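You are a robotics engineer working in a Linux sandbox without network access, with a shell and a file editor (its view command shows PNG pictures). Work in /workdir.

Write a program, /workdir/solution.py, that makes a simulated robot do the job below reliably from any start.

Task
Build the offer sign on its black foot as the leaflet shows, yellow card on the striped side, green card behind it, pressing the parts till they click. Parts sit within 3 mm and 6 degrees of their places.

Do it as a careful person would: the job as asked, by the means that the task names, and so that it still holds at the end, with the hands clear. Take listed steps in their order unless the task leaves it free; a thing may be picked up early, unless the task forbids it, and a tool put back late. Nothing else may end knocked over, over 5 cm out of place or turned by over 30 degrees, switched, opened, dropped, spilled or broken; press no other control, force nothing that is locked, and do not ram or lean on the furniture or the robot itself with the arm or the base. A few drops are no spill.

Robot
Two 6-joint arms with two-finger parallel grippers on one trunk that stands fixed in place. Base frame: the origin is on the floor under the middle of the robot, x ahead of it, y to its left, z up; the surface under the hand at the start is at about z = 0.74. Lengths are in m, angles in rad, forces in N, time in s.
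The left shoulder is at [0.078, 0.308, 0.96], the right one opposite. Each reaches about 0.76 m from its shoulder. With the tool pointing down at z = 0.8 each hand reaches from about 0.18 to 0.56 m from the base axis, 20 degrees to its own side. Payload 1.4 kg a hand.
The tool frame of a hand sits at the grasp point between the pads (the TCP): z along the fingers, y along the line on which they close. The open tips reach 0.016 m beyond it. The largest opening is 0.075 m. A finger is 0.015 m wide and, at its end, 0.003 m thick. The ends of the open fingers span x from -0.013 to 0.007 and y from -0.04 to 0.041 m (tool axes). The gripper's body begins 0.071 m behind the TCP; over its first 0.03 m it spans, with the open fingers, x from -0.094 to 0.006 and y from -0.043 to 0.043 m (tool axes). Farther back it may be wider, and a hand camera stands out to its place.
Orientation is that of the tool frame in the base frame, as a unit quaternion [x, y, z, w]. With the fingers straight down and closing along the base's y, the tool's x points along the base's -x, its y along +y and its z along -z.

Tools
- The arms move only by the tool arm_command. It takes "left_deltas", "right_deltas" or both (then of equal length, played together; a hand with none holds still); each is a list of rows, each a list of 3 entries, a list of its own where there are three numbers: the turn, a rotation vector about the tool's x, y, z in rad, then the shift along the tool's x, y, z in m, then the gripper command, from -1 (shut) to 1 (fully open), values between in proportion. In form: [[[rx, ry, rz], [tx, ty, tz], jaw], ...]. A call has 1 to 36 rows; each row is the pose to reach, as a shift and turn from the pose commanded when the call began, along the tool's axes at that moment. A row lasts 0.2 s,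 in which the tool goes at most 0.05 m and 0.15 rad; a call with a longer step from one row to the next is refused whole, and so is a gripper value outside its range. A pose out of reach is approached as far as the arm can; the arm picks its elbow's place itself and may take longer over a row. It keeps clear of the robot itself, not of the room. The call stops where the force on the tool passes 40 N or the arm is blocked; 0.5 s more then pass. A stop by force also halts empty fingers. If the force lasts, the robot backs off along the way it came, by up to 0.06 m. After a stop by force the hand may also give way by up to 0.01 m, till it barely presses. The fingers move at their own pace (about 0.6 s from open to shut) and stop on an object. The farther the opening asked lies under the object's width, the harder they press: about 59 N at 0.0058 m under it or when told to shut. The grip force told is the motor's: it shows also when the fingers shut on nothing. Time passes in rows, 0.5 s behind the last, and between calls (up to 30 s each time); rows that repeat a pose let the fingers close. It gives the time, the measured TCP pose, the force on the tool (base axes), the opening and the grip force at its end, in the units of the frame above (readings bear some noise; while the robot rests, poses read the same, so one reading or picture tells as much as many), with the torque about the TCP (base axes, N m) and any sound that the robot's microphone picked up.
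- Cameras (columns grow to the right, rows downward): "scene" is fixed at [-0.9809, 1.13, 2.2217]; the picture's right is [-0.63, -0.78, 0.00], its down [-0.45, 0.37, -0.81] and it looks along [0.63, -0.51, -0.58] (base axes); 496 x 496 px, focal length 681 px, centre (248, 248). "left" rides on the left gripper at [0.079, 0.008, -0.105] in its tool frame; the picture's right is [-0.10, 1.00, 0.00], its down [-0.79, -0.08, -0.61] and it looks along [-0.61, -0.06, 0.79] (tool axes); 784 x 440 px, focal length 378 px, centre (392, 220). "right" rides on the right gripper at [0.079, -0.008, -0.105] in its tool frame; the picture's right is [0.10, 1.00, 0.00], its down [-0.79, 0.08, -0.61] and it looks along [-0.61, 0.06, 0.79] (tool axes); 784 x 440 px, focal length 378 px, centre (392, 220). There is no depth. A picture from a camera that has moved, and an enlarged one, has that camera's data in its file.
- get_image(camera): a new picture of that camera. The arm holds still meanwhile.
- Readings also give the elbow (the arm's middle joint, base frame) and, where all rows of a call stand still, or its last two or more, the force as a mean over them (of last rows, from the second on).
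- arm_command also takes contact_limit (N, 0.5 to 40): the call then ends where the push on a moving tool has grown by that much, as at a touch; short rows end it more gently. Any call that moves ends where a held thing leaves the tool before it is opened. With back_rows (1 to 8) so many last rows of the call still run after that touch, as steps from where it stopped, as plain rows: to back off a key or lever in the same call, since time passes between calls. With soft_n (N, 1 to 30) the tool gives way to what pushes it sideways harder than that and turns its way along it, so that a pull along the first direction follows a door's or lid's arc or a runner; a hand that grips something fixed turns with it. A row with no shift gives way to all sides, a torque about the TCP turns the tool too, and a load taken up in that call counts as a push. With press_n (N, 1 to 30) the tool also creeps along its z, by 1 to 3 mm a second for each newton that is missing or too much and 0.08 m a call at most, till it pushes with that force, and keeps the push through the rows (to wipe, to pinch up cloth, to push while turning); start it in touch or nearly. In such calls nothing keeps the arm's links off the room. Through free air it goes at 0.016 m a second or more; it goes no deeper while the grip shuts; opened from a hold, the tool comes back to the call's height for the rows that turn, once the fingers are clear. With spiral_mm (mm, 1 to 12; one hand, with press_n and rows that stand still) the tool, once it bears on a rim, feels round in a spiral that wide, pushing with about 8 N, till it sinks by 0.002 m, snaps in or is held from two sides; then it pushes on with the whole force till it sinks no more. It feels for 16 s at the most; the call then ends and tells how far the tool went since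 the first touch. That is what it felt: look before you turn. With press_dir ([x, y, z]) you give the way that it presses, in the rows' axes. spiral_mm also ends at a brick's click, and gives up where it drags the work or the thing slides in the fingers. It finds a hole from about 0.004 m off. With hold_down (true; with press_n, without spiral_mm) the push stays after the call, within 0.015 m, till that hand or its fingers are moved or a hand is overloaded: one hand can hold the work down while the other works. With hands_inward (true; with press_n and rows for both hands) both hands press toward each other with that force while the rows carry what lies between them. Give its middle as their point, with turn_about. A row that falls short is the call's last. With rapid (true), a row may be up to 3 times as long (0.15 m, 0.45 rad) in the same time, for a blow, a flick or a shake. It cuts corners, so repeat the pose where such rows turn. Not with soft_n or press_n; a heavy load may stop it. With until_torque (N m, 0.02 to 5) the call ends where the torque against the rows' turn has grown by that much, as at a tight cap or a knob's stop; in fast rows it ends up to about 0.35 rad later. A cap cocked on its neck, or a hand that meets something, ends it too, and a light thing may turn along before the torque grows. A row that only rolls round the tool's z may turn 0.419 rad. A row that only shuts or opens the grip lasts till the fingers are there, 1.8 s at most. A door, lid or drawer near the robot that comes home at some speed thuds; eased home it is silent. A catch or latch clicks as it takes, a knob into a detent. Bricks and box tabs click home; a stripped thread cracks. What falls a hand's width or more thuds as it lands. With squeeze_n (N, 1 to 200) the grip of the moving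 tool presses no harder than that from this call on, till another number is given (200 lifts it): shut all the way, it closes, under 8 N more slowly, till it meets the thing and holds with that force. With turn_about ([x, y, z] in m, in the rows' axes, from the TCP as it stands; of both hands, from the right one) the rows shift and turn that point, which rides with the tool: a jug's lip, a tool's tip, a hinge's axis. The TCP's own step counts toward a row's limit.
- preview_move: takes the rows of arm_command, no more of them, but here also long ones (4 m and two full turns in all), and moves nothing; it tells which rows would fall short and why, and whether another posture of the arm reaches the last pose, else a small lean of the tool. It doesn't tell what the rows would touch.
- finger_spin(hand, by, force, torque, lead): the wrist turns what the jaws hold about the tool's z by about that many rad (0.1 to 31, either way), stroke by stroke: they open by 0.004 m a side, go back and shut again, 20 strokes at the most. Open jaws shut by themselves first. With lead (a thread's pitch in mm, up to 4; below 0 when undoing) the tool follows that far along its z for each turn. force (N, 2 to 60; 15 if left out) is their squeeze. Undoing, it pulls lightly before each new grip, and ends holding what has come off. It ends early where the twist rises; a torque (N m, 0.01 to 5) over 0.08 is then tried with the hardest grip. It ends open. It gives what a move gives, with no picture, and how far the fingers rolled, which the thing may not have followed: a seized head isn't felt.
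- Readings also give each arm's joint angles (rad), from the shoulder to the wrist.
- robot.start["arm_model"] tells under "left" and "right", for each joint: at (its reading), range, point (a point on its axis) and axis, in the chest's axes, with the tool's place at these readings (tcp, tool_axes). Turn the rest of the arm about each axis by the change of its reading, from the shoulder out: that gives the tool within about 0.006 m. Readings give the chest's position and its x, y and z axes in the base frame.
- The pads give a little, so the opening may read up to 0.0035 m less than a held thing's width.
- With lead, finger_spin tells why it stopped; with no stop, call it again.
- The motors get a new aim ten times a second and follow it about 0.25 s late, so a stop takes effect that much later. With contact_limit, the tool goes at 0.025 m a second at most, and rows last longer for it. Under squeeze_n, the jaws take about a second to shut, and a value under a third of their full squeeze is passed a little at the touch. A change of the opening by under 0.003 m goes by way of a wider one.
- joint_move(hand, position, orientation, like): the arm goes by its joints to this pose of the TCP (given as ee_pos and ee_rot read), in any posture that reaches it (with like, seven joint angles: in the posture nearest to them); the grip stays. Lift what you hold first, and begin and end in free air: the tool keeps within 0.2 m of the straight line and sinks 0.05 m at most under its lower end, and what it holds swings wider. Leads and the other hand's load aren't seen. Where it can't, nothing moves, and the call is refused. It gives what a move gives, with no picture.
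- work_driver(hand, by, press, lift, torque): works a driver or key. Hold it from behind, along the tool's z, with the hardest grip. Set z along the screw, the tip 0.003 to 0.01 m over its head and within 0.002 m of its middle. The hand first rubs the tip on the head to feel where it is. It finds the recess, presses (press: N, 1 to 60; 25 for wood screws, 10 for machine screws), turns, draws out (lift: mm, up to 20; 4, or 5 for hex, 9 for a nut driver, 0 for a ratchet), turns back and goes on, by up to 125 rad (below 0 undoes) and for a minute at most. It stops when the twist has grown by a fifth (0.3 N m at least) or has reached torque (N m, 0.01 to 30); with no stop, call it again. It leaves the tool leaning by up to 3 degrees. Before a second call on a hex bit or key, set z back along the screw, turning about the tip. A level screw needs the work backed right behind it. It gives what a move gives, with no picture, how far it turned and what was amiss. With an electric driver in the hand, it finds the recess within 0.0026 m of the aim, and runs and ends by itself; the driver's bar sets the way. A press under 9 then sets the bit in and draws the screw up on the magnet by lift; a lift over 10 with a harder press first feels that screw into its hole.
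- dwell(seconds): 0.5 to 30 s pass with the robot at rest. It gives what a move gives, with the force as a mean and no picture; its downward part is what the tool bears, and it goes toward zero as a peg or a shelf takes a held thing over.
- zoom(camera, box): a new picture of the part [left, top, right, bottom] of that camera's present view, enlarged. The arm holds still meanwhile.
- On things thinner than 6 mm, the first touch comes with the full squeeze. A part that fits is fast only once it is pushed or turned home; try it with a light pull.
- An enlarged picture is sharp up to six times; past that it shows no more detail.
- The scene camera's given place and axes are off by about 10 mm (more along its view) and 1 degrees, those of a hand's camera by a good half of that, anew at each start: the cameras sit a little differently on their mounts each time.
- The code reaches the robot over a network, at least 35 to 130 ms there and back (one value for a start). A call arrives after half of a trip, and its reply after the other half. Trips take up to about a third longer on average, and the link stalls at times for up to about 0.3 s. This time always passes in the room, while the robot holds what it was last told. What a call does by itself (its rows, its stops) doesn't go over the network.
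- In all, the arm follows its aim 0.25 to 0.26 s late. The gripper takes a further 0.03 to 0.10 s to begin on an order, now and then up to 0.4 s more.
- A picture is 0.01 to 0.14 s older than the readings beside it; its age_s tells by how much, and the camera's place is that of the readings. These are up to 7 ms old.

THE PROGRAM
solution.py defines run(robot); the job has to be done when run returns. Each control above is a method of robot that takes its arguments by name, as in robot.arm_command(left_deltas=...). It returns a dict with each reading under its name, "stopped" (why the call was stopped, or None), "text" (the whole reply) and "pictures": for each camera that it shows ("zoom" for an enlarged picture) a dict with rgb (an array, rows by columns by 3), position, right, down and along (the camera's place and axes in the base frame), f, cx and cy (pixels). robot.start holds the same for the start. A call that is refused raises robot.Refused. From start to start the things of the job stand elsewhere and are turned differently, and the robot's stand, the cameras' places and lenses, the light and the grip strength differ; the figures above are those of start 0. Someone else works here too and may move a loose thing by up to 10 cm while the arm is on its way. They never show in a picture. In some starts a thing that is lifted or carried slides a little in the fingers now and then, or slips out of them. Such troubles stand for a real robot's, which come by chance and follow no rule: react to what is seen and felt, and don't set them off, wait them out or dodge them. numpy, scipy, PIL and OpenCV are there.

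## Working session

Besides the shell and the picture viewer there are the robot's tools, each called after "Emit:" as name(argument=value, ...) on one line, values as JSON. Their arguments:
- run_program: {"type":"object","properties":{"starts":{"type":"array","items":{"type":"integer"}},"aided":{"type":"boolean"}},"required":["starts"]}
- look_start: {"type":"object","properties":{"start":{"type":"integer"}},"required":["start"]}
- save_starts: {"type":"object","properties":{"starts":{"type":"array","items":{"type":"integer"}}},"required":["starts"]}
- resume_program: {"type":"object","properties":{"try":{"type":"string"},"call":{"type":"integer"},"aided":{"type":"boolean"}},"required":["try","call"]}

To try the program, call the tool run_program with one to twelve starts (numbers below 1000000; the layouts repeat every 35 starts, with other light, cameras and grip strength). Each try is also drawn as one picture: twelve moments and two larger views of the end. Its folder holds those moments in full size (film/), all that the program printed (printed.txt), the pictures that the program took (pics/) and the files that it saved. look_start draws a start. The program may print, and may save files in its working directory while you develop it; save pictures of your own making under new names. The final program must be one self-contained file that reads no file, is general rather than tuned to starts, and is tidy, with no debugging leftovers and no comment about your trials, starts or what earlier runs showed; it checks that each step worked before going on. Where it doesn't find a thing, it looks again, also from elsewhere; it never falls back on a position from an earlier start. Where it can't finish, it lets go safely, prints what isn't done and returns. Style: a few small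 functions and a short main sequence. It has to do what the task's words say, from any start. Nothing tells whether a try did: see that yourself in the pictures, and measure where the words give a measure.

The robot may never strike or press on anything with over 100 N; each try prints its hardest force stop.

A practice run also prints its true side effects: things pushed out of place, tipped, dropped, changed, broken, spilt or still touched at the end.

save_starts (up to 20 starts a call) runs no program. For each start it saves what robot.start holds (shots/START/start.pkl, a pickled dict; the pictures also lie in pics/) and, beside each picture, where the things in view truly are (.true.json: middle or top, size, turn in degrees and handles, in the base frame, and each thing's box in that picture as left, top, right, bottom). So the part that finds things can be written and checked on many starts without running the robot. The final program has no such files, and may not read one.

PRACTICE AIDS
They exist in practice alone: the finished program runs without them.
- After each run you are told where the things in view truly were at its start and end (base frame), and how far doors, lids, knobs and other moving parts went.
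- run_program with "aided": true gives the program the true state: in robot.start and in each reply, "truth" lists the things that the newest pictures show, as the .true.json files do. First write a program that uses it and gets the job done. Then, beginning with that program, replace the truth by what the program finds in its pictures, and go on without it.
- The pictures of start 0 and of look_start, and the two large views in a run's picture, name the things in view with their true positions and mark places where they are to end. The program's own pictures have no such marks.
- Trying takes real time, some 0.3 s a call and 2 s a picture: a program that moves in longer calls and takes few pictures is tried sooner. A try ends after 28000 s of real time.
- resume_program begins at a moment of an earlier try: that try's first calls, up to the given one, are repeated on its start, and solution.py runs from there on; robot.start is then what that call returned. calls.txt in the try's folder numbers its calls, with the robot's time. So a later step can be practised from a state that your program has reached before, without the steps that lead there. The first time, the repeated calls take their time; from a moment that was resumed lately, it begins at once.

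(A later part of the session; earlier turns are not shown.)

```bash
cd /workdir && cat src/d_see.py src/e_world.py src/f_rig.py
```

```text
# ---------------------------------------------------------------- edges in pictures

GAMMA = 1.9
FIT_FLOOR = spread(0.1, 0.1, 0.1, 0.12, 0.12, 0.12)


def camera_pose(data):
    T = pose(data['position'])
    T[:3, :3] = Rotation.from_matrix(np.array([data['right'], data['down'], data['along']]).T).as_matrix()
    return T


class Picture:
    def __init__(self, side, data):
        self.side, self.f, self.middle = side, data['f'], np.array([data['cx'], data['cy']]) - 0.5
        self.rgb = cv2.GaussianBlur(np.asarray(data['rgb'], np.float32) ** GAMMA, (0, 0), 0.9) ** (1 / GAMMA)
        self.size = np.array(self.rgb.shape[1::-1])
        self.grains = {}

    def pixels(self, points):
        return points[..., :2] / np.maximum(points[..., 2:], 1e-3) * self.f + self.middle

    def rays(self, pixels):
        xy = (np.asarray(pixels, float) - self.middle) / self.f
        return np.concatenate([xy, np.ones(xy.shape[:-1] + (1,))], -1)

    def inside(self, pixels, border=0):
        return ((pixels > border) & (pixels < self.size - 1 - border)).all(-1)

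    def colours(self, pixels):
        pixels = pixels.astype(np.float32)
        return cv2.remap(self.rgb, pixels[..., 0], pixels[..., 1], cv2.INTER_LINEAR, borderMode=cv2.BORDER_REPLICATE)

    def grain(self, shrink):
        """Per pixel of the shrunk picture, the doubled direction of its edge, as long as the edge is clear."""
        if shrink not in self.grains:
            small = cv2.resize(self.rgb, None, fx=1 / shrink, fy=1 / shrink, interpolation=cv2.INTER_AREA)
            dx, dy = (cv2.Sobel(small, -1, *d) / 4 / np.sqrt(small.mean(2, keepdims=True) + 15) for d in ((1, 0), (0, 1)))
            xx, yy, xy = (dx * dx).sum(2), (dy * dy).sum(2), (dx * dy).sum(2)
            self.grains[shrink] = cv2.GaussianBlur(np.dstack([xx - yy, 2 * xy]) / (xx + yy + 1.0)[..., None], (0, 0), 0.8)
        return self.grains[shrink]

    def shifts(self, pixels, normals, reach, shrink):
        """The shifts, up to reach, that lay these edge points best on the picture's edges, with their scores."""
        grain, r = self.grain(shrink), int(np.ceil(reach / shrink))
        at = np.round((pixels + 0.5) / shrink - 0.5).astype(int).clip(0, np.array(grain.shape[1::-1]) - 1)
        low, high = at.min(0), at.max(0) + 1
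        pattern = np.zeros((high[1] - low[1], high[0] - low[0], 2), np.float32)
        np.add.at(pattern, tuple((at - low).T[::-1]), np.c_[normals[:, 0] ** 2 - normals[:, 1] ** 2, 2 * normals.prod(1)] / len(at))
        field = np.pad(grain, ((r, r), (r, r), (0, 0)))[low[1]:high[1] + 2 * r, low[0]:high[0] + 2 * r]
        score = cv2.matchTemplate(np.ascontiguousarray(field), pattern, cv2.TM_CCORR)
        y, x = np.nonzero(score == cv2.dilate(score, np.ones((3, 3))))
        return [(np.array([x[k] - r, y[k] - r]) * float(shrink), score[y[k], x[k]]) for k in np.argsort(-score[y, x])[:4]]


class Outline:
    """The edge points of a shape that a picture should show. T and the things that may hide it are in the camera's frame."""

    def __init__(self, picture, shape, T, others, spacing=5.0):
        self.picture = picture
        eye, seen = inv(T)[:3, 3], apply(T, shape.points)
        sight = unit(eye - shape.points)
        face1, face2 = np.sum(shape.n1 * sight, 1), np.sum(shape.n2 * sight, 1)
        rim, sharp = np.minimum(face1, face2) < 0, np.sum(shape.n1 * shape.n2, 1) < 0.8
        at = picture.pixels(seen)
        stride = norm(picture.pixels(apply(T, shape.points + shape.along * shape.step)) - at)
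        keep = (np.maximum(face1, face2) > 0) & (rim | shape.mark | (sharp & ~shape.smooth)) & (seen[:, 2] > 0.03)
        k = np.flatnonzero(keep)[np.diff(np.cumsum(stride[keep]) // spacing, prepend=0) > 0]
        k = k[~shape.hides(shape.points[k] + 0.4 * MM * sight[k], eye, -0.02 * MM)]
        whole = len(k)
        k = k[picture.inside(at[k], 4)]
        for bodies, grow in others:
            k = k[~hidden(seen[k], np.zeros(3), bodies, grow)]
        self.count, self.share = len(k), len(k) / max(whole, 1)
        rim, mark, along, n1, n2, bevel = rim[k, None], shape.mark[k, None], shape.along[k], shape.n1[k], shape.n2[k], shape.bevel[k, None]
        corner = (n1 + n2) / (1.01 + np.sum(n1 * n2, 1, keepdims=True))
        lit = ((abs(n1) - abs(n2)) @ shape.light)[:, None]
        outward = np.where(rim, corner, np.where(mark, np.cross(along, n1), lit * (n2 - n1)))
        across = unit(np.cross(along, sight[k]))
        across *= np.where(np.sum(across * outward, 1, keepdims=True) < 0, -1, 1)
        self.tint = np.where(rim, shape.tint * ~shape.inner[k, None], (mark | (abs(lit) > 0.5)) * np.ones(3))
        self.points = shape.points[k] + bevel * (np.where(rim, across, unit(corner)) - corner)
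        self.pixels = picture.pixels(apply(T, self.points))
        square = unit(picture.pixels(apply(T, self.points + along * 0.1 * MM)) - self.pixels)[:, ::-1] * (1, -1)
        self.normals = square * np.sign(np.sum(square * (picture.pixels(apply(T, self.points + across * 0.1 * MM)) - self.pixels), 1))[:, None]
        scale = picture.f / seen[k, 2]
        self.blur = np.hypot(0.5, scale * (0.12 * MM + (bevel * np.where(rim, 0.15, 0.7))[:, 0]))
        self.worth = np.maximum(spacing, stride[k]) / scale / (12 * MM)

    def motion(self, T):
        """How the points move in the picture with a twist of the shape."""
        seen = apply(T, self.points)
        pull = np.concatenate([np.broadcast_to(np.eye(2), (len(seen), 2, 2)), -seen[:, :2, None] / seen[:, 2:, None]], 2)
        pull = pull * (self.picture.f / seen[:, 2:, None]) @ T[:3, :3]
        return np.concatenate([pull, np.cross(self.points[:, None], pull)], 2)

    def search(self, reach):
        """The strongest steps of colour across each point: where they lie and how clear they are."""
        offsets = np.arange(-reach - 2, reach + 3)
        line = self.pixels[:, None] + self.normals[:, None] * offsets[:, None]
        sideways = (self.normals[:, ::-1] * (1, -1))[:, None]
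        profile = sum(self.picture.colours(line + sideways * s) for s in (-2, 0, 2)) / 3
        linear = profile ** GAMMA
        slope = norm(linear[:, 2:] - linear[:, :-2])
        contrast = norm(profile[:, 2:] - profile[:, :-2]) / np.sqrt(profile[:, 1:-1].mean(2) + 15)
        tinted = np.einsum('nkc,nc->nk', np.log(profile + 10), self.tint)
        fitting = np.where(tinted[:, :-4] - tinted[:, 4:] < -0.01, 0.15, 1.0)
        low, mid, high = slope[:, :-2], slope[:, 1:-1], slope[:, 2:]
        peaks = contrast[:, 1:-1] * ((mid >= low) & (mid > high) & self.picture.inside(line[:, 2:-2], 1))
        best = np.argsort(-peaks * fitting, axis=1)[:, :5]
        low, mid, high, peaks, fitting = (np.take_along_axis(v, best, 1) for v in (low, mid, high, peaks, fitting))
        self.steps = offsets[2:-2][best] + np.clip(0.5 * (low - high) / np.minimum(low - 2 * mid + high, -1e-6), -0.5, 0.5)
        self.clear = fitting * peaks ** 2 / (peaks ** 2 + 0.7 ** 2) * (peaks > 0.25)
        self.clear *= np.minimum(1, 0.15 + peaks / ((peaks * fitting).max(1, keepdims=True) + 1e-6)) ** 0.5

    def misfit(self, T, width):
        """For the shape at T: each point's miss in pixels, and how well an edge backs it."""
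        miss = self.steps - np.sum((self.picture.pixels(apply(T, self.points)) - self.pixels) * self.normals, 1)[:, None]
        odds = self.clear * np.exp(-0.5 * miss ** 2 / (width ** 2 + self.blur ** 2)[:, None])
        total = odds.sum(1)
        return (odds * miss).sum(1) / (total + 1e-9), total / (total + 0.25)


class Fit:
    """A shape's pose in a picture, refined from a guess. expected and doubt are its pose and covariance beforehand."""

    def __init__(self, picture, shape, others, expected, doubt, guess, widths):
        self.T, prior = guess, np.linalg.inv(doubt)
        self.quality = self.score = self.share = self.surprise = 0.0
        for width in widths:
            outline = self.outline = Outline(picture, shape, self.T, others, 4.0 + width)
            if outline.count < 12:
                return
            outline.search(int(3 * width + 5))
            pull = np.einsum('nk,nkj->nj', outline.normals, outline.motion(self.T))
            for _ in range(4):
                miss, backing = outline.misfit(self.T, width)
                weight = backing * outline.worth / (outline.blur ** 2 + 0.25 * (width - widths[-1]) ** 2)
                self.knowledge, off = pull.T @ (pull * weight[:, None]), to_twist(inv(expected) @ self.T)
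                self.T = self.T @ from_twist(np.linalg.solve(self.knowledge + prior, pull.T @ (weight * miss) - prior @ off))
        self.quality, self.share, self.surprise = backing.mean(), outline.share, off @ prior @ off
        self.score = backing.sum() / (outline.count + 10) - 0.003 * self.surprise


def guesses(picture, outline, T, doubt, most=40):
    """Poses at which the outline lies well on the picture's edges, best first, with their scores and coarseness in pixels."""
    root = np.linalg.cholesky(doubt)
    motion = outline.motion(T) @ root
    slide = motion.mean(0)
    back = slide.T @ np.linalg.inv(slide @ slide.T + 0.25 * np.eye(2))
    free = np.eye(6) - back @ slide
    _, sizes, modes = np.linalg.svd(np.einsum('nk,nkj->nj', outline.normals, motion @ free) / np.sqrt(outline.count), full_matrices=False)
    for shrink in (2, 3, 4, 6, 8):
        counts = np.minimum(np.round(2.5 * sizes[:3] / (1.3 * shrink)), 6).astype(int)
        if np.prod(2 * counts + 1) <= most:
            break
    reach, found = min(3.5 * norm(slide).max() + 3, 220), []
    for steps in itertools.product(*[np.arange(-n, n + 1) * 2.5 / (n + 0.5) for n in counts]):
        z = free @ (np.array(steps) @ modes[:3])
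        pixels = picture.pixels(apply(T @ from_twist(root @ z), outline.points))
        for shift, score in picture.shifts(pixels, outline.normals, reach, shrink):
            found.append((score - 0.004 * np.sum((z + back @ shift) ** 2), root @ (z + back @ shift), pixels + shift))
    chosen = []
    for item in sorted(found, key=lambda item: -item[0]):
        if len(chosen) < 5 and all(np.mean(norm(item[2] - other[2])) > 2 * shrink for other in chosen):
            chosen.append(item)
    return [(score, T @ from_twist(twist), shrink) for score, twist, _ in chosen]


def locate(picture, shape, T, doubt, others):
    """The best fit of a shape that is expected at T, or None where the picture would not show it.

    What rival fits of nearly the same merit dispute is left in doubt.
    """
    outline = Outline(picture, shape, T, others)
    if outline.count < 20:
        return None
    starts = [(T, 2)] + [(guess, shrink) for _, guess, shrink in guesses(picture, outline, T, doubt)]
    fits = [Fit(picture, shape, others, T, doubt, guess, (1.5 * shrink, 0.6 * shrink + 0.6, 1.0)) for guess, shrink in starts]
    first = max(fits, key=lambda fit: fit.score)
    best = Fit(picture, shape, others, T, doubt, first.T, (1.2, 0.8))
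    if best.quality:
        rivals = [(np.exp((fit.score - first.score) / 0.02), to_twist(inv(first.T) @ fit.T)) for fit in fits if fit.score > first.score - 0.1]
        floor = np.diag(FIT_FLOOR ** 2) + sum(odds * np.outer(d, d) for odds, d in rivals) / sum(odds for odds, _ in rivals)
        prior, trust = np.linalg.inv(doubt), np.linalg.inv(np.eye(6) + best.knowledge @ floor)
        best.doubt = np.linalg.inv(prior + trust @ best.knowledge)
        best.T = T @ from_twist(best.doubt @ trust @ (prior + best.knowledge) @ to_twist(inv(T) @ best.T))
    return best


# ---------------------------------------------------------------- what is known

PLAY = np.array([0.06, 0.05, 0.06, 0.12, 0.15, 0.22]) * DEG
BACKLASH = 0.13 * DEG
SAG = np.array([0, 0.04, 0.07, 0.55, 0.45, 0]) * DEG
ARM_DOUBT = np.r_[np.array([0.8, 0.8, 0.9, 3, 2.5, 3]) * DEG, PLAY, np.array([0.01, 0.05, 0.15, 0.25, 0.3, 0.01]) * DEG, 0.009, 0.006, 0.003]


class World:
    """A Kalman filter over each arm's errors (joint offsets, play, sag, stand) and the poses of things.

    Each thing rests on a base: the table (None), a hand or another thing.
    """

    def __init__(self):
        sizes = {side: len(ARM_DOUBT) for side in SIDES} | {name: 6 for name in [side + ' camera' for side in SIDES] + list(SHAPES)}
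        self.slot = {name: slice(end - size, end) for (name, size), end in zip(sizes.items(), np.cumsum(list(sizes.values())))}
        self.cov = np.diag(np.r_[ARM_DOUBT, ARM_DOUBT, np.zeros(6 * len(sizes) - 12)] ** 2)
        self.error = {side: np.r_[np.zeros(12), SAG, np.zeros(3)] for side in SIDES}
        self.joints, self.swing, self.width, self.base, self.local = {}, {}, {}, {}, {}

    def read(self, side, q, width):
        self.joints[side], self.width[side] = q, width
        self.drag(side, q[0], BACKLASH)

    def drag(self, side, angle, slack):
        """The arm swings after its first motor only once the slack between them is used up."""
        self.swing[side] = np.clip(self.swing.get(side, angle), angle - slack, angle + slack)

    def stir(self, side, path):
        """A move along this path of joint angles shakes up the joints' play; back at the same place it is much as it was."""
        kept = 0.7 * np.exp(-abs(np.array(path) - self.joints[side]).max(0) / 0.03)
        play = np.arange(6) + 6 + self.slot[side].start
        self.cov[play] *= kept[:, None]
        self.cov[:, play] *= kept
        self.cov[play, play] += (1 - kept ** 2) * PLAY ** 2
        self.error[side][6:12] *= np.exp(-abs(path[-1] - self.joints[side]).max() / 0.08)
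        for q in path:
            self.drag(side, q[0], BACKLASH + 0.5 * DEG)

    def true_links(self, side, q):
        offset, play, sag, stand = np.split(self.error[side], [6, 12, 18])
        lag = np.r_[self.swing[side] - self.joints[side][0], np.zeros(5)]
        return pose(stand) @ links(side, q + lag + offset + play + sag * gravity_torques(links(side, q)))

    def joints_for(self, side, T):
        """The joint readings at which the tool truly is at T; for many poses at once, only roughly."""
        offset, play, sag, stand = np.split(self.error[side], [6, 12, 18])
        q = solve_arm(side, pose(-stand) @ T) - offset - play
        q[..., 0] += np.clip(self.joints[side][0] - self.swing[side] + 2 * (q[..., 0] - self.swing[side]), -BACKLASH, BACKLASH)
        if q.ndim > 1:
            return q - sag * (0, 8, 5, 0.8, 0, 0)
        return q - sag * gravity_torques(links(side, q - sag * gravity_torques(links(side, q))))

    def where(self, name):
        if name in SIDES:
            return self.true_links(name, self.joints[name])[-1]
        return np.eye(4) if name is None else self.where(self.base[name]) @ self.local[name]

    def slope(self, name):
        """How the thing moves, as a twist in the base frame, with each number of the state."""
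        if name is None:
            return np.zeros((6, len(self.cov)))
        slope = self.slope(self.base.get(name))
        if name in SIDES:
            frames = self.true_links(name, self.joints[name])
            twists = joint_twists(frames)
            slope[:, self.slot[name]] = np.c_[twists, twists, twists * gravity_torques(frames), np.eye(6, 3)]
        else:
            slope[:, self.slot[name]] = adjoint(self.where(name))
        return slope

    def between(self, viewer, name):
        """The thing's pose in the viewer's frame, its covariance and its slope, both in the thing's own frame."""
        T = self.where(name)
        slope = adjoint(inv(T)) @ (self.slope(name) - self.slope(viewer))
        return inv(self.where(viewer)) @ T, slope @ self.cov @ slope.T + np.diag((0.3 * FIT_FLOOR) ** 2), slope

    def put(self, name, base, local, doubt):
        self.base[name], self.local[name] = base, local
        self.cov[self.slot[name]] = self.cov[:, self.slot[name]] = 0
        self.loosen(name, doubt)

    def loosen(self, name, doubt):
        """Adds doubt along the base's axes: about the grasp point in a hand, else about the thing's own origin."""
        local = self.local[name]
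        A = adjoint(inv(local) if self.base[name] in SIDES else inv(local) @ pose(local[:3, 3])) * doubt
        self.cov[self.slot[name], self.slot[name]] += A @ A.T

    def forget(self, name):
        self.base.pop(name, None)

    def learn(self, camera, name, fit):
        """Takes in a fit of the thing in that camera's picture."""
        _, doubt, slope = self.between(camera, name)
        gain = self.cov @ slope.T @ np.linalg.inv(doubt)
        for _ in range(3):
            step = gain @ to_twist(inv(self.where(name)) @ self.where(camera) @ fit.T)
            for side in SIDES:
                self.error[side] += step[self.slot[side]]
            for thing in self.base:
                self.local[thing] = self.local[thing] @ from_twist(step[self.slot[thing]])
        self.cov -= gain @ (doubt - fit.doubt) @ gain.T
        self.cov = (self.cov + self.cov.T) / 2

    def stack(self, name):
        """The thing and all that it rests on, the lowest first."""
        return self.stack(self.base.get(name)) + [name] if name in SHAPES else []

    def carrier(self, name):
        """The hand that holds the thing, or None."""
        return self.base.get(self.stack(name)[0]) if name in SHAPES else name

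    def scene(self, *without):
        return {name: self.where(name) for name in SHAPES if self.stack(name)[0] in self.base and name not in without}

    def arm(self, side, q=None, width=None, as_read=False):
        """The placed shapes of an arm, the two fingers and the palm first."""
        frames = (links if as_read else self.true_links)(side, self.joints[side] if q is None else q)
        T, width = frames[-1], self.width[side] if width is None else width
        return ([(FINGERS[s], T @ pose((0, s * width / 2, 0))) for s in FINGERS] + [(PALM, T), (CAMERA, T)]
                + [(shape, frames[k]) for k, shape in LINKS.items()])


def placed(scene):
    return [(SHAPES[name], T) for name, T in scene.items()]


# ---------------------------------------------------------------- arms and cameras

OPEN = 0.075
GOOD_FIT = 0.52
STRETCHED = 0.75
HOME = {side: solve_arm(side, pointing((0.25, s * 0.44, 1.03), -s * 45 * DEG, 15 * DEG)) for side, s in zip(SIDES, (1, -1))}


def tool_reading(reply, side):
    return pose(reply[side + '_ee_pos'], Rotation.from_quat(reply[side + '_ee_rot']).as_rotvec())


def merit(fits):
    return np.average([fit.score for fit in fits], weights=[fit.share + 0.01 for fit in fits])


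class Rig:
    """The robot's arms and hand cameras, and what they have found out."""

    def __init__(self, robot):
        self.robot, self.world, self.catches = robot, World(), 0
        self.room = [(TABLE_TOP, np.eye(4)), (TRUNK, np.eye(4))]
        self.note(robot.start)
        self.aim, self.jaw = dict(self.world.joints), dict.fromkeys(SIDES, OPEN)
        self.weight = dict.fromkeys(SIDES, 0.0)
        self.lens, self.views, self.tried = {}, [], []
        for side in SIDES:
            data = robot.start['pictures'][side]
            self.lens[side] = Picture(side, data)
            self.world.put(side + ' camera', side, inv(tool_reading(robot.start, side)) @ camera_pose(data), spread(4, 4, 7, 0.6, 0.6, 0.6))
            self.world.put('fingers', side, np.eye(4), spread(0.2, 0.2, 0.2, 0.1, 0.1, 0.1))
            self.measure([self.lens[side]], 'fingers')
        self.world.forget('fingers')

    def note(self, reply):
        for side in SIDES:
            self.world.read(side, solve_arm(side, tool_reading(reply, side)), reply[side + '_gripper_width'])
        return self.listen(reply)

    def listen(self, reply):
        """Counts the catches that are shut: one snaps as it takes and pops as it lets go."""
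        text = reply['text']
        self.catches += text.count('snap') + text.count('click') - text.count('pop')
        return reply

    def drive(self, side, path, pace=0.04, hold=0):
        """Plays a path of commanded joint angles, at most pace a row. A stretched arm gets more time to come to rest."""
        rows = []
        for a, b in zip([self.aim[side]] + path, path):
            poses = [links(side, q)[-1] for q in np.linspace(a, b, 9)]
            length, angle = 8 * np.max([gap(*pair) for pair in zip(poses, poses[1:])], 0)
            rows += list(np.linspace(a, b, int(1.05 * max(length / pace, angle / 0.13)) + 2)[1:])
        rows += rows[-1:] * (hold + 5 * (rows[-1][2] < STRETCHED))
        for k in range(0, len(rows), 36):
            back, jaw = inv(links(side, self.aim[side])[-1]), float(2 * self.jaw[side] / OPEN - 1)
            twists = [to_twist(back @ links(side, q)[-1]).tolist() for q in rows[k:k + 36]]
            self.world.stir(side, rows[k:k + 36])
            reply = self.note(self.robot.arm_command(**{side + '_deltas': [[x[3:], x[:3], jaw] for x in twists]}))
            self.aim[side] = rows[k:k + 36][-1]
            if reply['stopped'] or 'out of reach' in reply['text']:
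                self.aim[side] = self.world.joints[side]
                raise Trouble(f'the {side} arm was stopped: {reply["stopped"] or "out of reach"}')

    def pushing(self, side, q, force, point=None):
        """The command under which the soft arm stays at q while its tool pushes upward with this force."""
        frames = links(side, q)
        return q + joint_torques(frames, force * UP, frames[-1, :3, 3] if point is None else point) / STIFFNESS

    def joints_for(self, side, T):
        q = self.world.joints_for(side, T)
        if room(q) < -0.03:
            raise Trouble(f'the {side} arm cannot reach there')
        return self.pushing(side, q.clip(JOINT_LOW, JOINT_HIGH), self.weight[side])

    def glide(self, side, goal, pace=0.015):
        """Moves the tool along a straight line."""
        start = self.world.where(side)
        step = to_twist(inv(start) @ goal)
        shares = np.linspace(0, 1, int(norm(step[:3]) / 0.03) + 2)[1:]
        self.drive(side, [self.joints_for(side, start @ from_twist(step * s)) for s in shares], pace, hold=1)

    def settle(self, name, goal, within):
        """Corrects the command until the hand, or the part in it, is at the goal in spite of the joints' friction."""
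        world, side = self.world, self.world.carrier(name)
        for k in range(9):
            now = world.where(name)
            q = world.joints_for(side, goal @ inv(now) @ world.where(side))
            miss = now[:3, 3] - goal[:3, 3]
            log('    settle', (miss / MM).round(2), round(gap(now, goal)[1] / DEG, 2))  #D
            if max(norm(miss * (1, 1, 0.35)), 0.06 * gap(now, goal)[1]) < within * (1 + k / 8):
                break
            if abs(self.aim[side] - self.pushing(side, world.joints[side], self.weight[side]))[:3].max() > 1.6 * DEG:
                raise Trouble(f'the {side} arm is up against something')
            self.drive(side, [(self.aim[side] + 0.7 * (q - world.joints[side])).clip(JOINT_LOW, JOINT_HIGH)], 0.01)

    def grip(self, side, width):
        if width != self.jaw[side]:
            self.jaw[side] = width
            self.drive(side, [self.aim[side]], hold=3)

    def held(self, side):
        return next((name for name in PARTS if self.world.base.get(name) == side), None)

    def travel(self, side, goal, pace=0.04):
        """Goes to these joint angles along a path that keeps clear of all that is known."""
        if abs(goal - self.world.joints[side]).max() > 0.02:
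            path = find_path(self.world, self.room, side, goal)
            self.drive(side, [self.pushing(side, q, self.weight[side]) for q in path], pace, hold=3)

    def shoot(self, side, points=None):
        """A picture from that hand, enlarged round these points if there are any."""
        lens = self.lens[side]
        at = np.array([(0, 0), lens.size]) if points is None else lens.pixels(apply(inv(self.world.where(side + ' camera')), points)).clip(0, lens.size)
        half = lens.size / 2 * np.clip(((np.ptp(at, axis=0) + 14) / lens.size).max(), 1 / 6, 1)
        middle = ((at.min(0) + at.max(0)) / 2).clip(half, lens.size - half)
        if half[0] < 0.42 * lens.size[0]:
            data = self.listen(self.robot.zoom(camera=side, box=[round(v) for v in np.r_[middle - half, middle + half]]))['pictures']['zoom']
        else:
            data = self.listen(self.robot.get_image(camera=side))['pictures'][side]
        return Picture(side, data)

    def screens(self, side, name):
        """What may hide the thing from that hand's camera, in the camera's frame and with a margin."""
        if name == 'fingers':
            return []
        world = self.world
        groups = ((placed(world.scene(name)), 0.0), (world.arm(side)[:3] + world.arm(OTHER[side]) + self.room[1:2], 1.2 * MM))
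        back = inv(world.where(side + ' camera'))
        return [([(shape, back @ T) for shape, T in bodies], grow) for bodies, grow in groups]

    def fit(self, picture, name):
        T, doubt, _ = self.world.between(picture.side + ' camera', name)
        return locate(picture, SHAPES[name], T, doubt, self.screens(picture.side, name))

    def absorb(self, pictures, name):
        """Fits a thing to each picture in turn and learns from the fits that are good."""
        fits = []
        for picture in pictures:
            if fit := self.fit(picture, name):
                show(self, picture, name, fit)  #D
                fit.good = fit.quality > GOOD_FIT and fit.surprise < 35
                fits.append(fit)
                if fit.good:
                    self.world.learn(picture.side + ' camera', name, fit)
        return fits

    def measure(self, pictures, name, slack=None):
        """True if the pictures show the thing, False if they do not, None if it would be out of their view.

        With slack it may have shifted by about that much.
        """
        state, before = vars(self.world), copy.deepcopy(vars(self.world))
        fits = self.absorb(pictures, name)
        if slack is not None and any(fit.share > 0.3 and (fit.quality < GOOD_FIT + 0.08 or fit.surprise > 16) for fit in fits):
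            unshifted = dict(state)
            state.update(before)
            self.world.loosen(name, slack)
            wide = self.absorb([fit.outline.picture for fit in sorted(fits, key=lambda fit: -fit.share)], name)
            if any(fit.share > 0.3 and fit.quality > GOOD_FIT + 0.08 for fit in wide) and merit(wide) > merit(fits) + 0.06:
                log('  shifted', name)  #D
                fits = wide
            else:
                state.update(unshifted)
        return any(fit.good for fit in fits) if fits else None
```

```bash
cd /workdir && cat src/g_find.py src/h_plan.py
```

```text
# ---------------------------------------------------------------- finding things

# Bounds on log(red/green), log(green/blue) and log(green), all against the table's.
COLOURS = {'yellow': ((-0.3, 0.5, -0.4), (0.08, 9, 9)), 'white': ((-0.33, -0.4, 0.03), (-0.1, -0.13, 9)), 'red': ((0.5, -0.5, -9), (9, 0.2, 9)),
           'orange': ((0.22, 0.3, -9), (9, 9, 9)), 'green': ((-9, 0.15, -0.8), (-0.35, 9, 9)), 'table': ((-0.12, -0.15, -0.8), (0.12, 0.2, 0.35))}
# By which patch a thing is spotted: its colour, its middle (mm) and its usual area as seen (square mm).
BEACONS = {'foot': ('yellow', (0, -32, 12), 450), 'arrow': ('red', (18, 0, 12), 1000), 'star': ('orange', (0, 0, 30), 1100),
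           'block': ('green', (0, -58, 42), 1500), 'rail': ('white', (0, 0, 10), 2000), 'stem': ('white', (0, 0, 83), 200)}
# Where the hands look from: x, y to the hand's own side, z, yaw inward and tilt.
LOOKOUTS = ((0.27, 0.14, 1.04, 10, 12), (0.23, 0.15, 1.0, 12, -3), (0.31, 0.14, 1.09, 8, 24), (0.3, 0.33, 1.05, 30, 15),
            (0.38, 0.13, 1.03, -5, 15), (0.3, 0.3, 1.03, -10, 8), (0.42, 0.28, 1.03, 50, 15), (0.25, 0.3, 1.0, 30, -3))
ON_TABLE = spread(1, 1, 0.3, 0.1, 0.1, 1)


def colour_masks(picture):
    level = np.log(picture.rgb + 4)
    hue = np.dstack([level[..., 0] - level[..., 1], level[..., 1] - level[..., 2], level[..., 1]])
    brown = hue[((hue[..., :2] > (0.06, 0.1)) & (hue[..., :2] < (0.45, 0.6))).all(2) & (hue[..., 2] > 3.5)]
    if len(brown) > 500:
        hue -= np.median(brown[brown[:, 2] > np.percentile(brown[:, 2], 75) - 0.35], 0)
    return {name: ((hue > low) & (hue < high)).all(2) for name, (low, high) in COLOURS.items()}


def patches(rig, picture, masks, name):
    """Where patches of the thing's colour and size lie, likeliest first."""
    colour, middle, usual = BEACONS[name]
    camera, known = rig.world.where(picture.side + ' camera'), placed(rig.world.scene(name))
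    mask = cv2.morphologyEx(masks[colour].astype(np.uint8), cv2.MORPH_CLOSE, np.ones((3, 3)))
    _, _, stats, centres = cv2.connectedComponentsWithStats(mask)
    found = []
    for count, ray in zip(stats[1:, 4], picture.rays(centres[1:]) @ camera[:3, :3].T):
        depth = (TABLE + middle[2] * MM - camera[2, 3]) / min(ray[2], -0.01)
        place, odd = camera[:3, 3] + depth * ray, abs(np.log(count * (depth / picture.f / MM) ** 2 / usual))
        if odd < 1.7 and 0.14 < place[0] < 0.8 and abs(place[1]) < 0.5 and not hidden(place[None], camera[:3, 3], known, 1 * MM)[0]:
            found.append((odd, place))
    return [place for _, place in sorted(found, key=lambda item: item[0])[:8]]


def recognise(rig, picture, name, starts, slack):
    """The best fit of the thing near any of these poses, and the pose that it began from."""
    world, camera, ranked, fits = rig.world, picture.side + ' camera', [], []
    screens = rig.screens(picture.side, name)
    for T in starts:
        world.put(name, None, T, slack)
        seen, doubt, _ = world.between(camera, name)
        outline = Outline(picture, SHAPES[name], seen, screens)
        if outline.count > 20 and outline.share > 0.5:
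            ranked.append((guesses(picture, outline, seen, doubt, most=3)[0][0], T))
    for _, T in sorted(ranked, key=lambda item: -item[0])[:5]:
        world.put(name, None, T, slack)
        fits.append((rig.fit(picture, name), T))
    world.forget(name)
    return max([(fit, T) for fit, T in fits if fit and fit.share > 0.6], key=lambda item: item[0].score, default=(None, None))


def spot(rig, picture, masks, name, last):
    """Tries the patches of the thing's colour, and round its last pose; the best are checked in enlarged pictures."""
    world, side, middle = rig.world, picture.side, np.array(BEACONS[name][1]) * MM
    slack, tried = spread(12, 12, 0.3, 0.1, 0.1, 10), []
    yaws = np.arange(0, 360 / (len(PARTS[name].turns) if name in PARTS else 1), 15) * DEG
    groups = [[yawed(yaw, place) @ pose(-middle) for yaw in yaws] for place in patches(rig, picture, masks, name)]
    if last is not None:
        steps = np.arange(-2, 3)
        groups.append([pose((0.045 * x, 0.045 * y, 0)) @ last @ yawed(15 * DEG * turn) for x, y, turn in itertools.product(steps, steps, steps)])
    for starts in groups:
        fit, T = recognise(rig, picture, name, starts, slack)
        log('  patch', name, starts[0][:3, 3].round(3), fit and (round(fit.quality, 2), round(fit.share, 2)))  #D
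        if fit and fit.quality > GOOD_FIT - 0.05:
            tried.append((fit.score, [start for start in starts if gap(start, T)[0] < 0.08], world.where(side + ' camera') @ fit.T))
    for _, starts, T in sorted(tried, key=lambda item: -item[0])[:3]:
        close = rig.shoot(side, apply(T, (SHAPES[name].corners - SHAPES[name].centre) * 1.3 + SHAPES[name].centre))
        fit, T = recognise(rig, close, name, starts, slack)
        log('  close', name, fit and (round(fit.quality, 2), round(fit.share, 2)))  #D
        if fit and fit.quality > GOOD_FIT + 0.06:
            found = world.where(side + ' camera') @ fit.T
            world.put(name, None, yawed(np.arctan2(found[1, 0], found[0, 0]), (*found[:2, 3], TABLE)), spread(30, 30, 0.3, 0.1, 0.1, 15))
            if rig.measure([close], name):
                return
            world.forget(name)


def find(rig, names, at_least=1):
    """Looks from one lookout after the other until these things are found on the table."""
    world = rig.world
    last = world.where('block') if 'block' in world.base else None
    for name in names:
        world.forget(name)
    for k, (x, y, z, yaw, tilt) in enumerate(LOOKOUTS):
        for side, s in (('right', -1), ('left', 1)):
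            if k >= at_least and all(name in world.base for name in names):
                return
            lookout = solve_arm(side, pointing((x, s * y, z), -s * yaw * DEG, tilt * DEG))
            if clearance(world.arm(side, lookout), world.arm(OTHER[side]), 0.05) < 0.04:
                rig.travel(OTHER[side], HOME[OTHER[side]])
            rig.travel(side, lookout)
            picture = rig.shoot(side)
            masks = colour_masks(picture)
            rig.views.append((picture, masks['table'], world.joints[side]))
            for name in BEACONS:
                if name in world.scene() and (fit := rig.fit(picture, name)) and fit.share > 0.7:
                    rig.measure([picture], name)
            for name in names:
                if name not in world.base:
                    spot(rig, picture, masks, name, last if name == 'block' else None)
    missing = [name for name in names if name not in world.base]
    if missing:
        raise Trouble('could not find the ' + ' and the '.join(missing))


def open_table(rig, points):
    """Which of these points were seen to be bare table, or lie behind a known thing."""
    world, bare = rig.world, np.zeros(len(points), bool)
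    for picture, mask, q in rig.views:
        camera = world.true_links(picture.side, q)[-1] @ world.local[picture.side + ' camera']
        at = picture.pixels(apply(inv(camera), points))
        x, y = np.round(at).astype(int).clip(0, picture.size - 1).T
        bare |= picture.inside(at) & (mask[y, x] | hidden(points, camera[:3, 3], placed(world.scene()), 4 * MM))
    return bare


# ---------------------------------------------------------------- planning

JAW_ROOM = 0.022
ARM_ROOM = 0.015


def find_path(world, fixtures, side, goal):
    """Joint angles to pass on the way to the goal. Near its ends the path may come as close to things as they do."""
    start, scene = world.joints[side], world.scene()
    load = {name: inv(world.where(side)) @ scene.pop(name) for name in list(scene) if world.carrier(name) == side}
    things, robot = placed(scene) + fixtures, world.arm(OTHER[side])

    def probe(q):
        bodies = world.arm(side, q)
        tool = bodies[2][1]
        bodies += placed({name: tool @ T for name, T in load.items()})
        return min(clearance(bodies, things), clearance(bodies, robot, 0.04) - ARM_ROOM), tool
    ends = [probe(start), probe(goal)]
    if ends[1][0] < -0.012:
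        raise Trouble(f'there is no room for the {side} arm')

    def shortfall(path):
        worst = 0.0
        for a, b in zip([start] + path, path):
            for q in np.linspace(a, b, int(abs(b - a) @ (30, 30, 20, 16, 14, 7)) + 3)[1:]:
                free, tool = probe(q)
                worst = max(worst, min([0.02] + [least - 0.002 + 0.2 * gap(tool, end)[0] for least, end in ends]) - free)
                if worst > best[0]:
                    return worst
        return worst

    def lifted(height):
        return [world.joints_for(side, raised(T, max(0.0, height - T[2, 3]))).clip(JOINT_LOW + 0.05, JOINT_HIGH - 0.05) for _, T in ends]
    random, best = np.random.default_rng(0), (0.006, None)
    heights = np.arange(min(T[2, 3] for _, T in ends) + 0.03, 1.16, 0.03)
    paths = [[]] + [lifted(z) for z in heights] + [[a, HOME[side], b] for a, b in map(lifted, heights[::2])]
    for _ in range(150):
        a, b = lifted(random.uniform(0.8, 1.15))
        paths.append([a, ((a + b) / 2 + random.normal(0, 0.3, 6)).clip(JOINT_LOW + 0.1, JOINT_HIGH - 0.1), b])
    for k, path in enumerate(paths):
        worst = shortfall(path + [goal])
        if worst <= best[0]:
            best = (worst, path + [goal])
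        if worst <= 0:
            break
    log('  path', side, k, len(paths), round(best[0] / MM, 1))  #D
    if best[1] is None:
        raise Trouble(f'no free way for the {side} arm')
    return best[1]


def posture_cost(world, side, tools, lift):
    """How awkward these tool poses are for the arm, there and lifted; infinite out of reach."""
    cost = ((np.arctan2(-tools[..., 2, 0], -tools[..., 2, 2]) - 25 * DEG) / (35 * DEG)) ** 2 + 40 * tools[..., 2, 1] ** 2
    for T in (tools, raised(tools, lift)):
        q = world.joints_for(side, T)
        cost = cost + np.where(room(q) > 0.04, 2 * np.exp(-room(q).clip(0) / 0.15) + (q[..., 4] / (55 * DEG)) ** 2, np.inf)
    return cost


def crowding_cost(rig, side, tool, width, bodies):
    """How near the arm comes to things with its tool there; infinite if it touches."""
    world = rig.world
    arm = world.arm(side, world.joints_for(side, tool), width)
    fingers, rest = clearance(arm[:2], bodies), clearance(arm[2:], bodies + rig.room) - 0.002
    if min(fingers, rest, clearance(arm[:2], rig.room) + 0.5 * MM) < 0.8 * MM:
        return np.inf
    guarded = [world.arm(side, world.joints_for(side, raised(tool, z)), OPEN, as_read=True) for z in (0, 0.04) if tool[0, 3] < 0.33]
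    trunk = min([clearance(arm[:3], rig.room[1:2]) for arm in guarded], default=0.03) - 0.005
    return 4 * np.exp(-fingers / 0.003) + 4 * np.exp(-rest / 0.006) + 4 * np.exp(-trunk / 0.005) if trunk > 0 else np.inf


def pick_costs(rig, scene, name, side):
    """The cost of each of the part's grips where it lies now."""
    part = PARTS[name]
    tools = scene[name] @ part.grips
    costs = part.costs + posture_cost(rig.world, side, tools, 0.03)
    for grasp in rig.tried:
        if (grasp.name, grasp.side) == (name, side):
            costs += 1.5 * (np.sum(part.grips[:, :3, :3] * grasp.grip[:3, :3], (1, 2)) > 2.96)
    for k in np.flatnonzero(costs < 30):
        costs[k] += crowding_cost(rig, side, tools[k], min(OPEN, part.widths[k] + JAW_ROOM), placed(scene))
    return np.where(costs < 30, costs, np.inf)


def place_costs(rig, name, side, goals, lift):
    """The cost of each symmetric turn and grip at these goals, by reach alone."""
    return posture_cost(rig.world, side, (goals[..., None, :, :] @ PARTS[name].turns)[..., None, :, :] @ PARTS[name].grips, lift)


class Grasp:
    """The cheapest way to take a part from where it lies to a goal: a hand, a grip and a symmetric turn."""

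    def __init__(self, rig, scene, name, goal, lift, picks=None):
        part, self.name, self.goal, self.cost = PARTS[name], name, goal, np.inf
        bodies = placed(scene | {name: goal})
        for side in SIDES:
            costs = (picks[side] if picks else pick_costs(rig, scene, name, side)) + place_costs(rig, name, side, goal, lift)
            for turn, k in zip(*np.unravel_index(np.argsort(costs, None), costs.shape)):
                if costs[turn, k] >= self.cost:
                    break
                cost = costs[turn, k] + crowding_cost(rig, side, raised(goal, part.short) @ part.turns[turn] @ part.grips[k], part.widths[k] + 0.012, bodies)
                if cost < self.cost:
                    self.cost, self.side, self.turn, self.grip, self.width = cost, side, part.turns[turn], part.grips[k], part.widths[k]


def seat_on(foot, name):
    part = PARTS[name]
    return foot if name == 'foot' else seat_on(foot, part.mate) @ part.seat


def free_spots(rig, scene, name):
    """Upright poses on the bare table with room round the part, and how crowded each is."""
    shape, others = SHAPES[name], placed({other: T for other, T in scene.items() if other != name})
    x, y = np.mgrid[0.15:0.7:0.005, -0.45:0.45:0.005]
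    cells = np.stack([x, y, np.full_like(x, TABLE)], -1)
    points = cells.reshape(-1, 3)
    bare = cv2.medianBlur(open_table(rig, points).reshape(x.shape).astype(np.uint8), 5)
    free = cv2.distanceTransform(np.pad(bare, 1), cv2.DIST_L2, 3)[1:-1, 1:-1] * 0.005 + 0.01
    for other, T in others:
        hull = cv2.convexHull(np.round((apply(T, other.corners)[:, 1::-1] - cells[0, 0, 1::-1]) / 0.005).astype(np.int32))
        free = np.minimum(free, cv2.distanceTransform(cv2.fillConvexPoly(np.ones_like(bare), hull, 0), cv2.DIST_L2, 3) * 0.005)
    spots = np.array([yawed(yaw * DEG, cell) for cell in cells[20:80:3, 30:150:3].reshape(-1, 3) for yaw in range(0, 360, 15)])
    (x0, y0, _), (x1, y1, _) = shape.corners.min(0), shape.corners.max(0)
    cover = np.array([(a, b, 0, 1) for a in np.linspace(x0, x1, 7) for b in np.linspace(y0, y1, 5)])
    at = np.round(((spots @ cover.T)[:, :2] - cells[0, 0, :2, None]) / 0.005).astype(int)
    least = free[at[:, 0].clip(0, x.shape[0] - 1), at[:, 1].clip(0, x.shape[1] - 1)].min(1)
    return spots[least > 0.022], 8 * np.exp(-least[least > 0.022] / 0.02)


def in_the_way(scene, name, goal):
    """Whether something stands in the straight, low way of the part to the goal."""
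    start, others = raised(scene[name], 0.02), placed({other: T for other, T in scene.items() if other != name})
    step = to_twist(inv(scene[name]) @ goal)
    return clearance([(SHAPES[name], start @ from_twist(step * share)) for share in np.linspace(0.1, 0.9, 9)], others) < 0.015


def plan_foot(rig):
    """A move of the foot to where all parts are easiest to set, or None if it may as well stay."""
    scene = rig.world.scene()
    picks = {name: {side: pick_costs(rig, scene, name, side) for side in SIDES} for name in PARTS}
    spots, costs = free_spots(rig, scene, 'foot')
    costs += 8 * norm(spots[:, :2, 3] - scene['foot'][:2, 3]) + 15 * norm(spots[:, :2, 3] - (0.4, 0))
    shortlist = np.argsort(costs)[:1200]
    spots, costs = spots[shortlist], costs[shortlist]
    rough = costs.copy()
    for name, part in PARTS.items():
        by_hand = [(picks[name][side] + place_costs(rig, name, side, seat_on(spots, name), part.clear + 0.015)).min((1, 2)) for side in SIDES]
        rough += np.minimum(np.min(by_hand, 0), 200 if name == 'foot' else 25)

    def building_cost(foot):
        now, total = scene | {'foot': foot}, 0.0
        for name in STEPS:
            total += min(Grasp(rig, now, name, seat_on(foot, name), PARTS[name].clear + 0.015).cost, 25 if name in BEACONS else 60)
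            now[name] = seat_on(foot, name)
            if name == 'frame':
                total += min(Grasp(rig, now, name, now[name], 0.03).cost, 60)
        return total
    best = (building_cost(scene['foot']) + 15 * norm(scene['foot'][:2, 3] - (0.4, 0)) - 3, None)
    log('  foot stays', round(best[0], 1))  #D
    for _ in range(min(6, len(spots))):
        k = np.argmin(rough)
        move = Grasp(rig, scene, 'foot', spots[k], 0.03, picks['foot'])
        total = costs[k] + move.cost + building_cost(spots[k]) + 12 * in_the_way(scene, 'foot', spots[k])
        log('  foot to', spots[k][:2, 3].round(3), round(np.arctan2(spots[k][1, 0], spots[k][0, 0]) / DEG), round(rough[k], 1), round(total, 1))  #D
        best = min(best, (total, move), key=lambda item: item[0])
        rough[(norm(spots[:, :3, 3] - spots[k, :3, 3]) < 0.04) & (spots[:, :3, 0] @ spots[k, :3, 0] > 0.9)] = np.inf
    return best[1]


def plan_stopover(rig, name, seat):
    """A move of the part to a place on the table from which it can be taken to its seat."""
    scene, part = rig.world.scene(), PARTS[name]
    picks = {side: pick_costs(rig, scene, name, side) for side in SIDES}
    spots, costs = free_spots(rig, scene, name)
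    shortlist = np.argsort(costs + 15 * norm(spots[:, :2, 3] - scene[name][:2, 3]))[:3000:3]
    spots, costs = spots[shortlist], costs[shortlist]
    there = {side: place_costs(rig, name, side, spots, 0.03) for side in SIDES}
    costs += np.min([(picks[side] + there[side]).min((1, 2)) for side in SIDES], 0)
    costs += np.min([(part.costs + there[side] + place_costs(rig, name, side, seat, part.clear + 0.015).min(0)).min((1, 2)) for side in SIDES], 0)
    for k in np.argsort(costs)[:20]:
        move = Grasp(rig, scene, name, spots[k], 0.03, picks)
        if move.cost + Grasp(rig, scene | {name: spots[k]}, name, seat, part.clear + 0.015).cost < np.inf:
            return move
    raise Trouble(f'no way to take hold of the {name}')


def plan_watch(rig, side, points, avoid):
    """Joint angles from which that hand's camera sees these points well, across the directions to avoid."""
    world, target = rig.world, points.mean(0)
    mount, scene = world.local[side + ' camera'], placed(world.scene())
    others = world.arm(OTHER[side])
    views = []
    for yaw, dip, off, distance in itertools.product(range(-180, 180, 12), (18, 27, 36), (21, 42), (0.27, 0.32, 0.38, 0.45)):
        T = pointing((0, 0, 0), yaw * DEG, (90 - dip - off) * DEG)
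        sight = apply(T, (-np.sin(off * DEG), 0, np.cos(off * DEG)))
        T[:3, 3] = target - distance * sight - apply(T, mount[:3, 3])
        cost = 8 * distance + abs(dip - 24) / 20 + sum(4 * (unit(sight[:2]) @ unit(way[:2])) ** 2 for way in avoid)
        views.append((cost, T))
    costs, tools = (np.array(column) for column in zip(*views))
    q = world.joints_for(side, tools)
    costs += np.where(room(q) > 0.08, 0.4 * norm(q - HOME[side]) + 2 * (q[:, 2] < STRETCHED), np.inf)
    best = (np.inf, HOME[side])
    for k in np.argsort(costs):
        if costs[k] >= best[0]:
            break
        arm = world.arm(side, q[k], OPEN)
        if clearance(arm, others, 0.05) > 0.045 and clearance(arm, scene + rig.room) > 0.028:
            eye = apply(arm[2][1], mount[:3, 3])
            covered = hidden(points + 0.015 * unit(eye - points), eye, arm[:3] + others + scene, 1 * MM).mean()
            best = min(best, (costs[k] + 8 * covered, q[k]), key=lambda item: item[0])
    return best[1]
```

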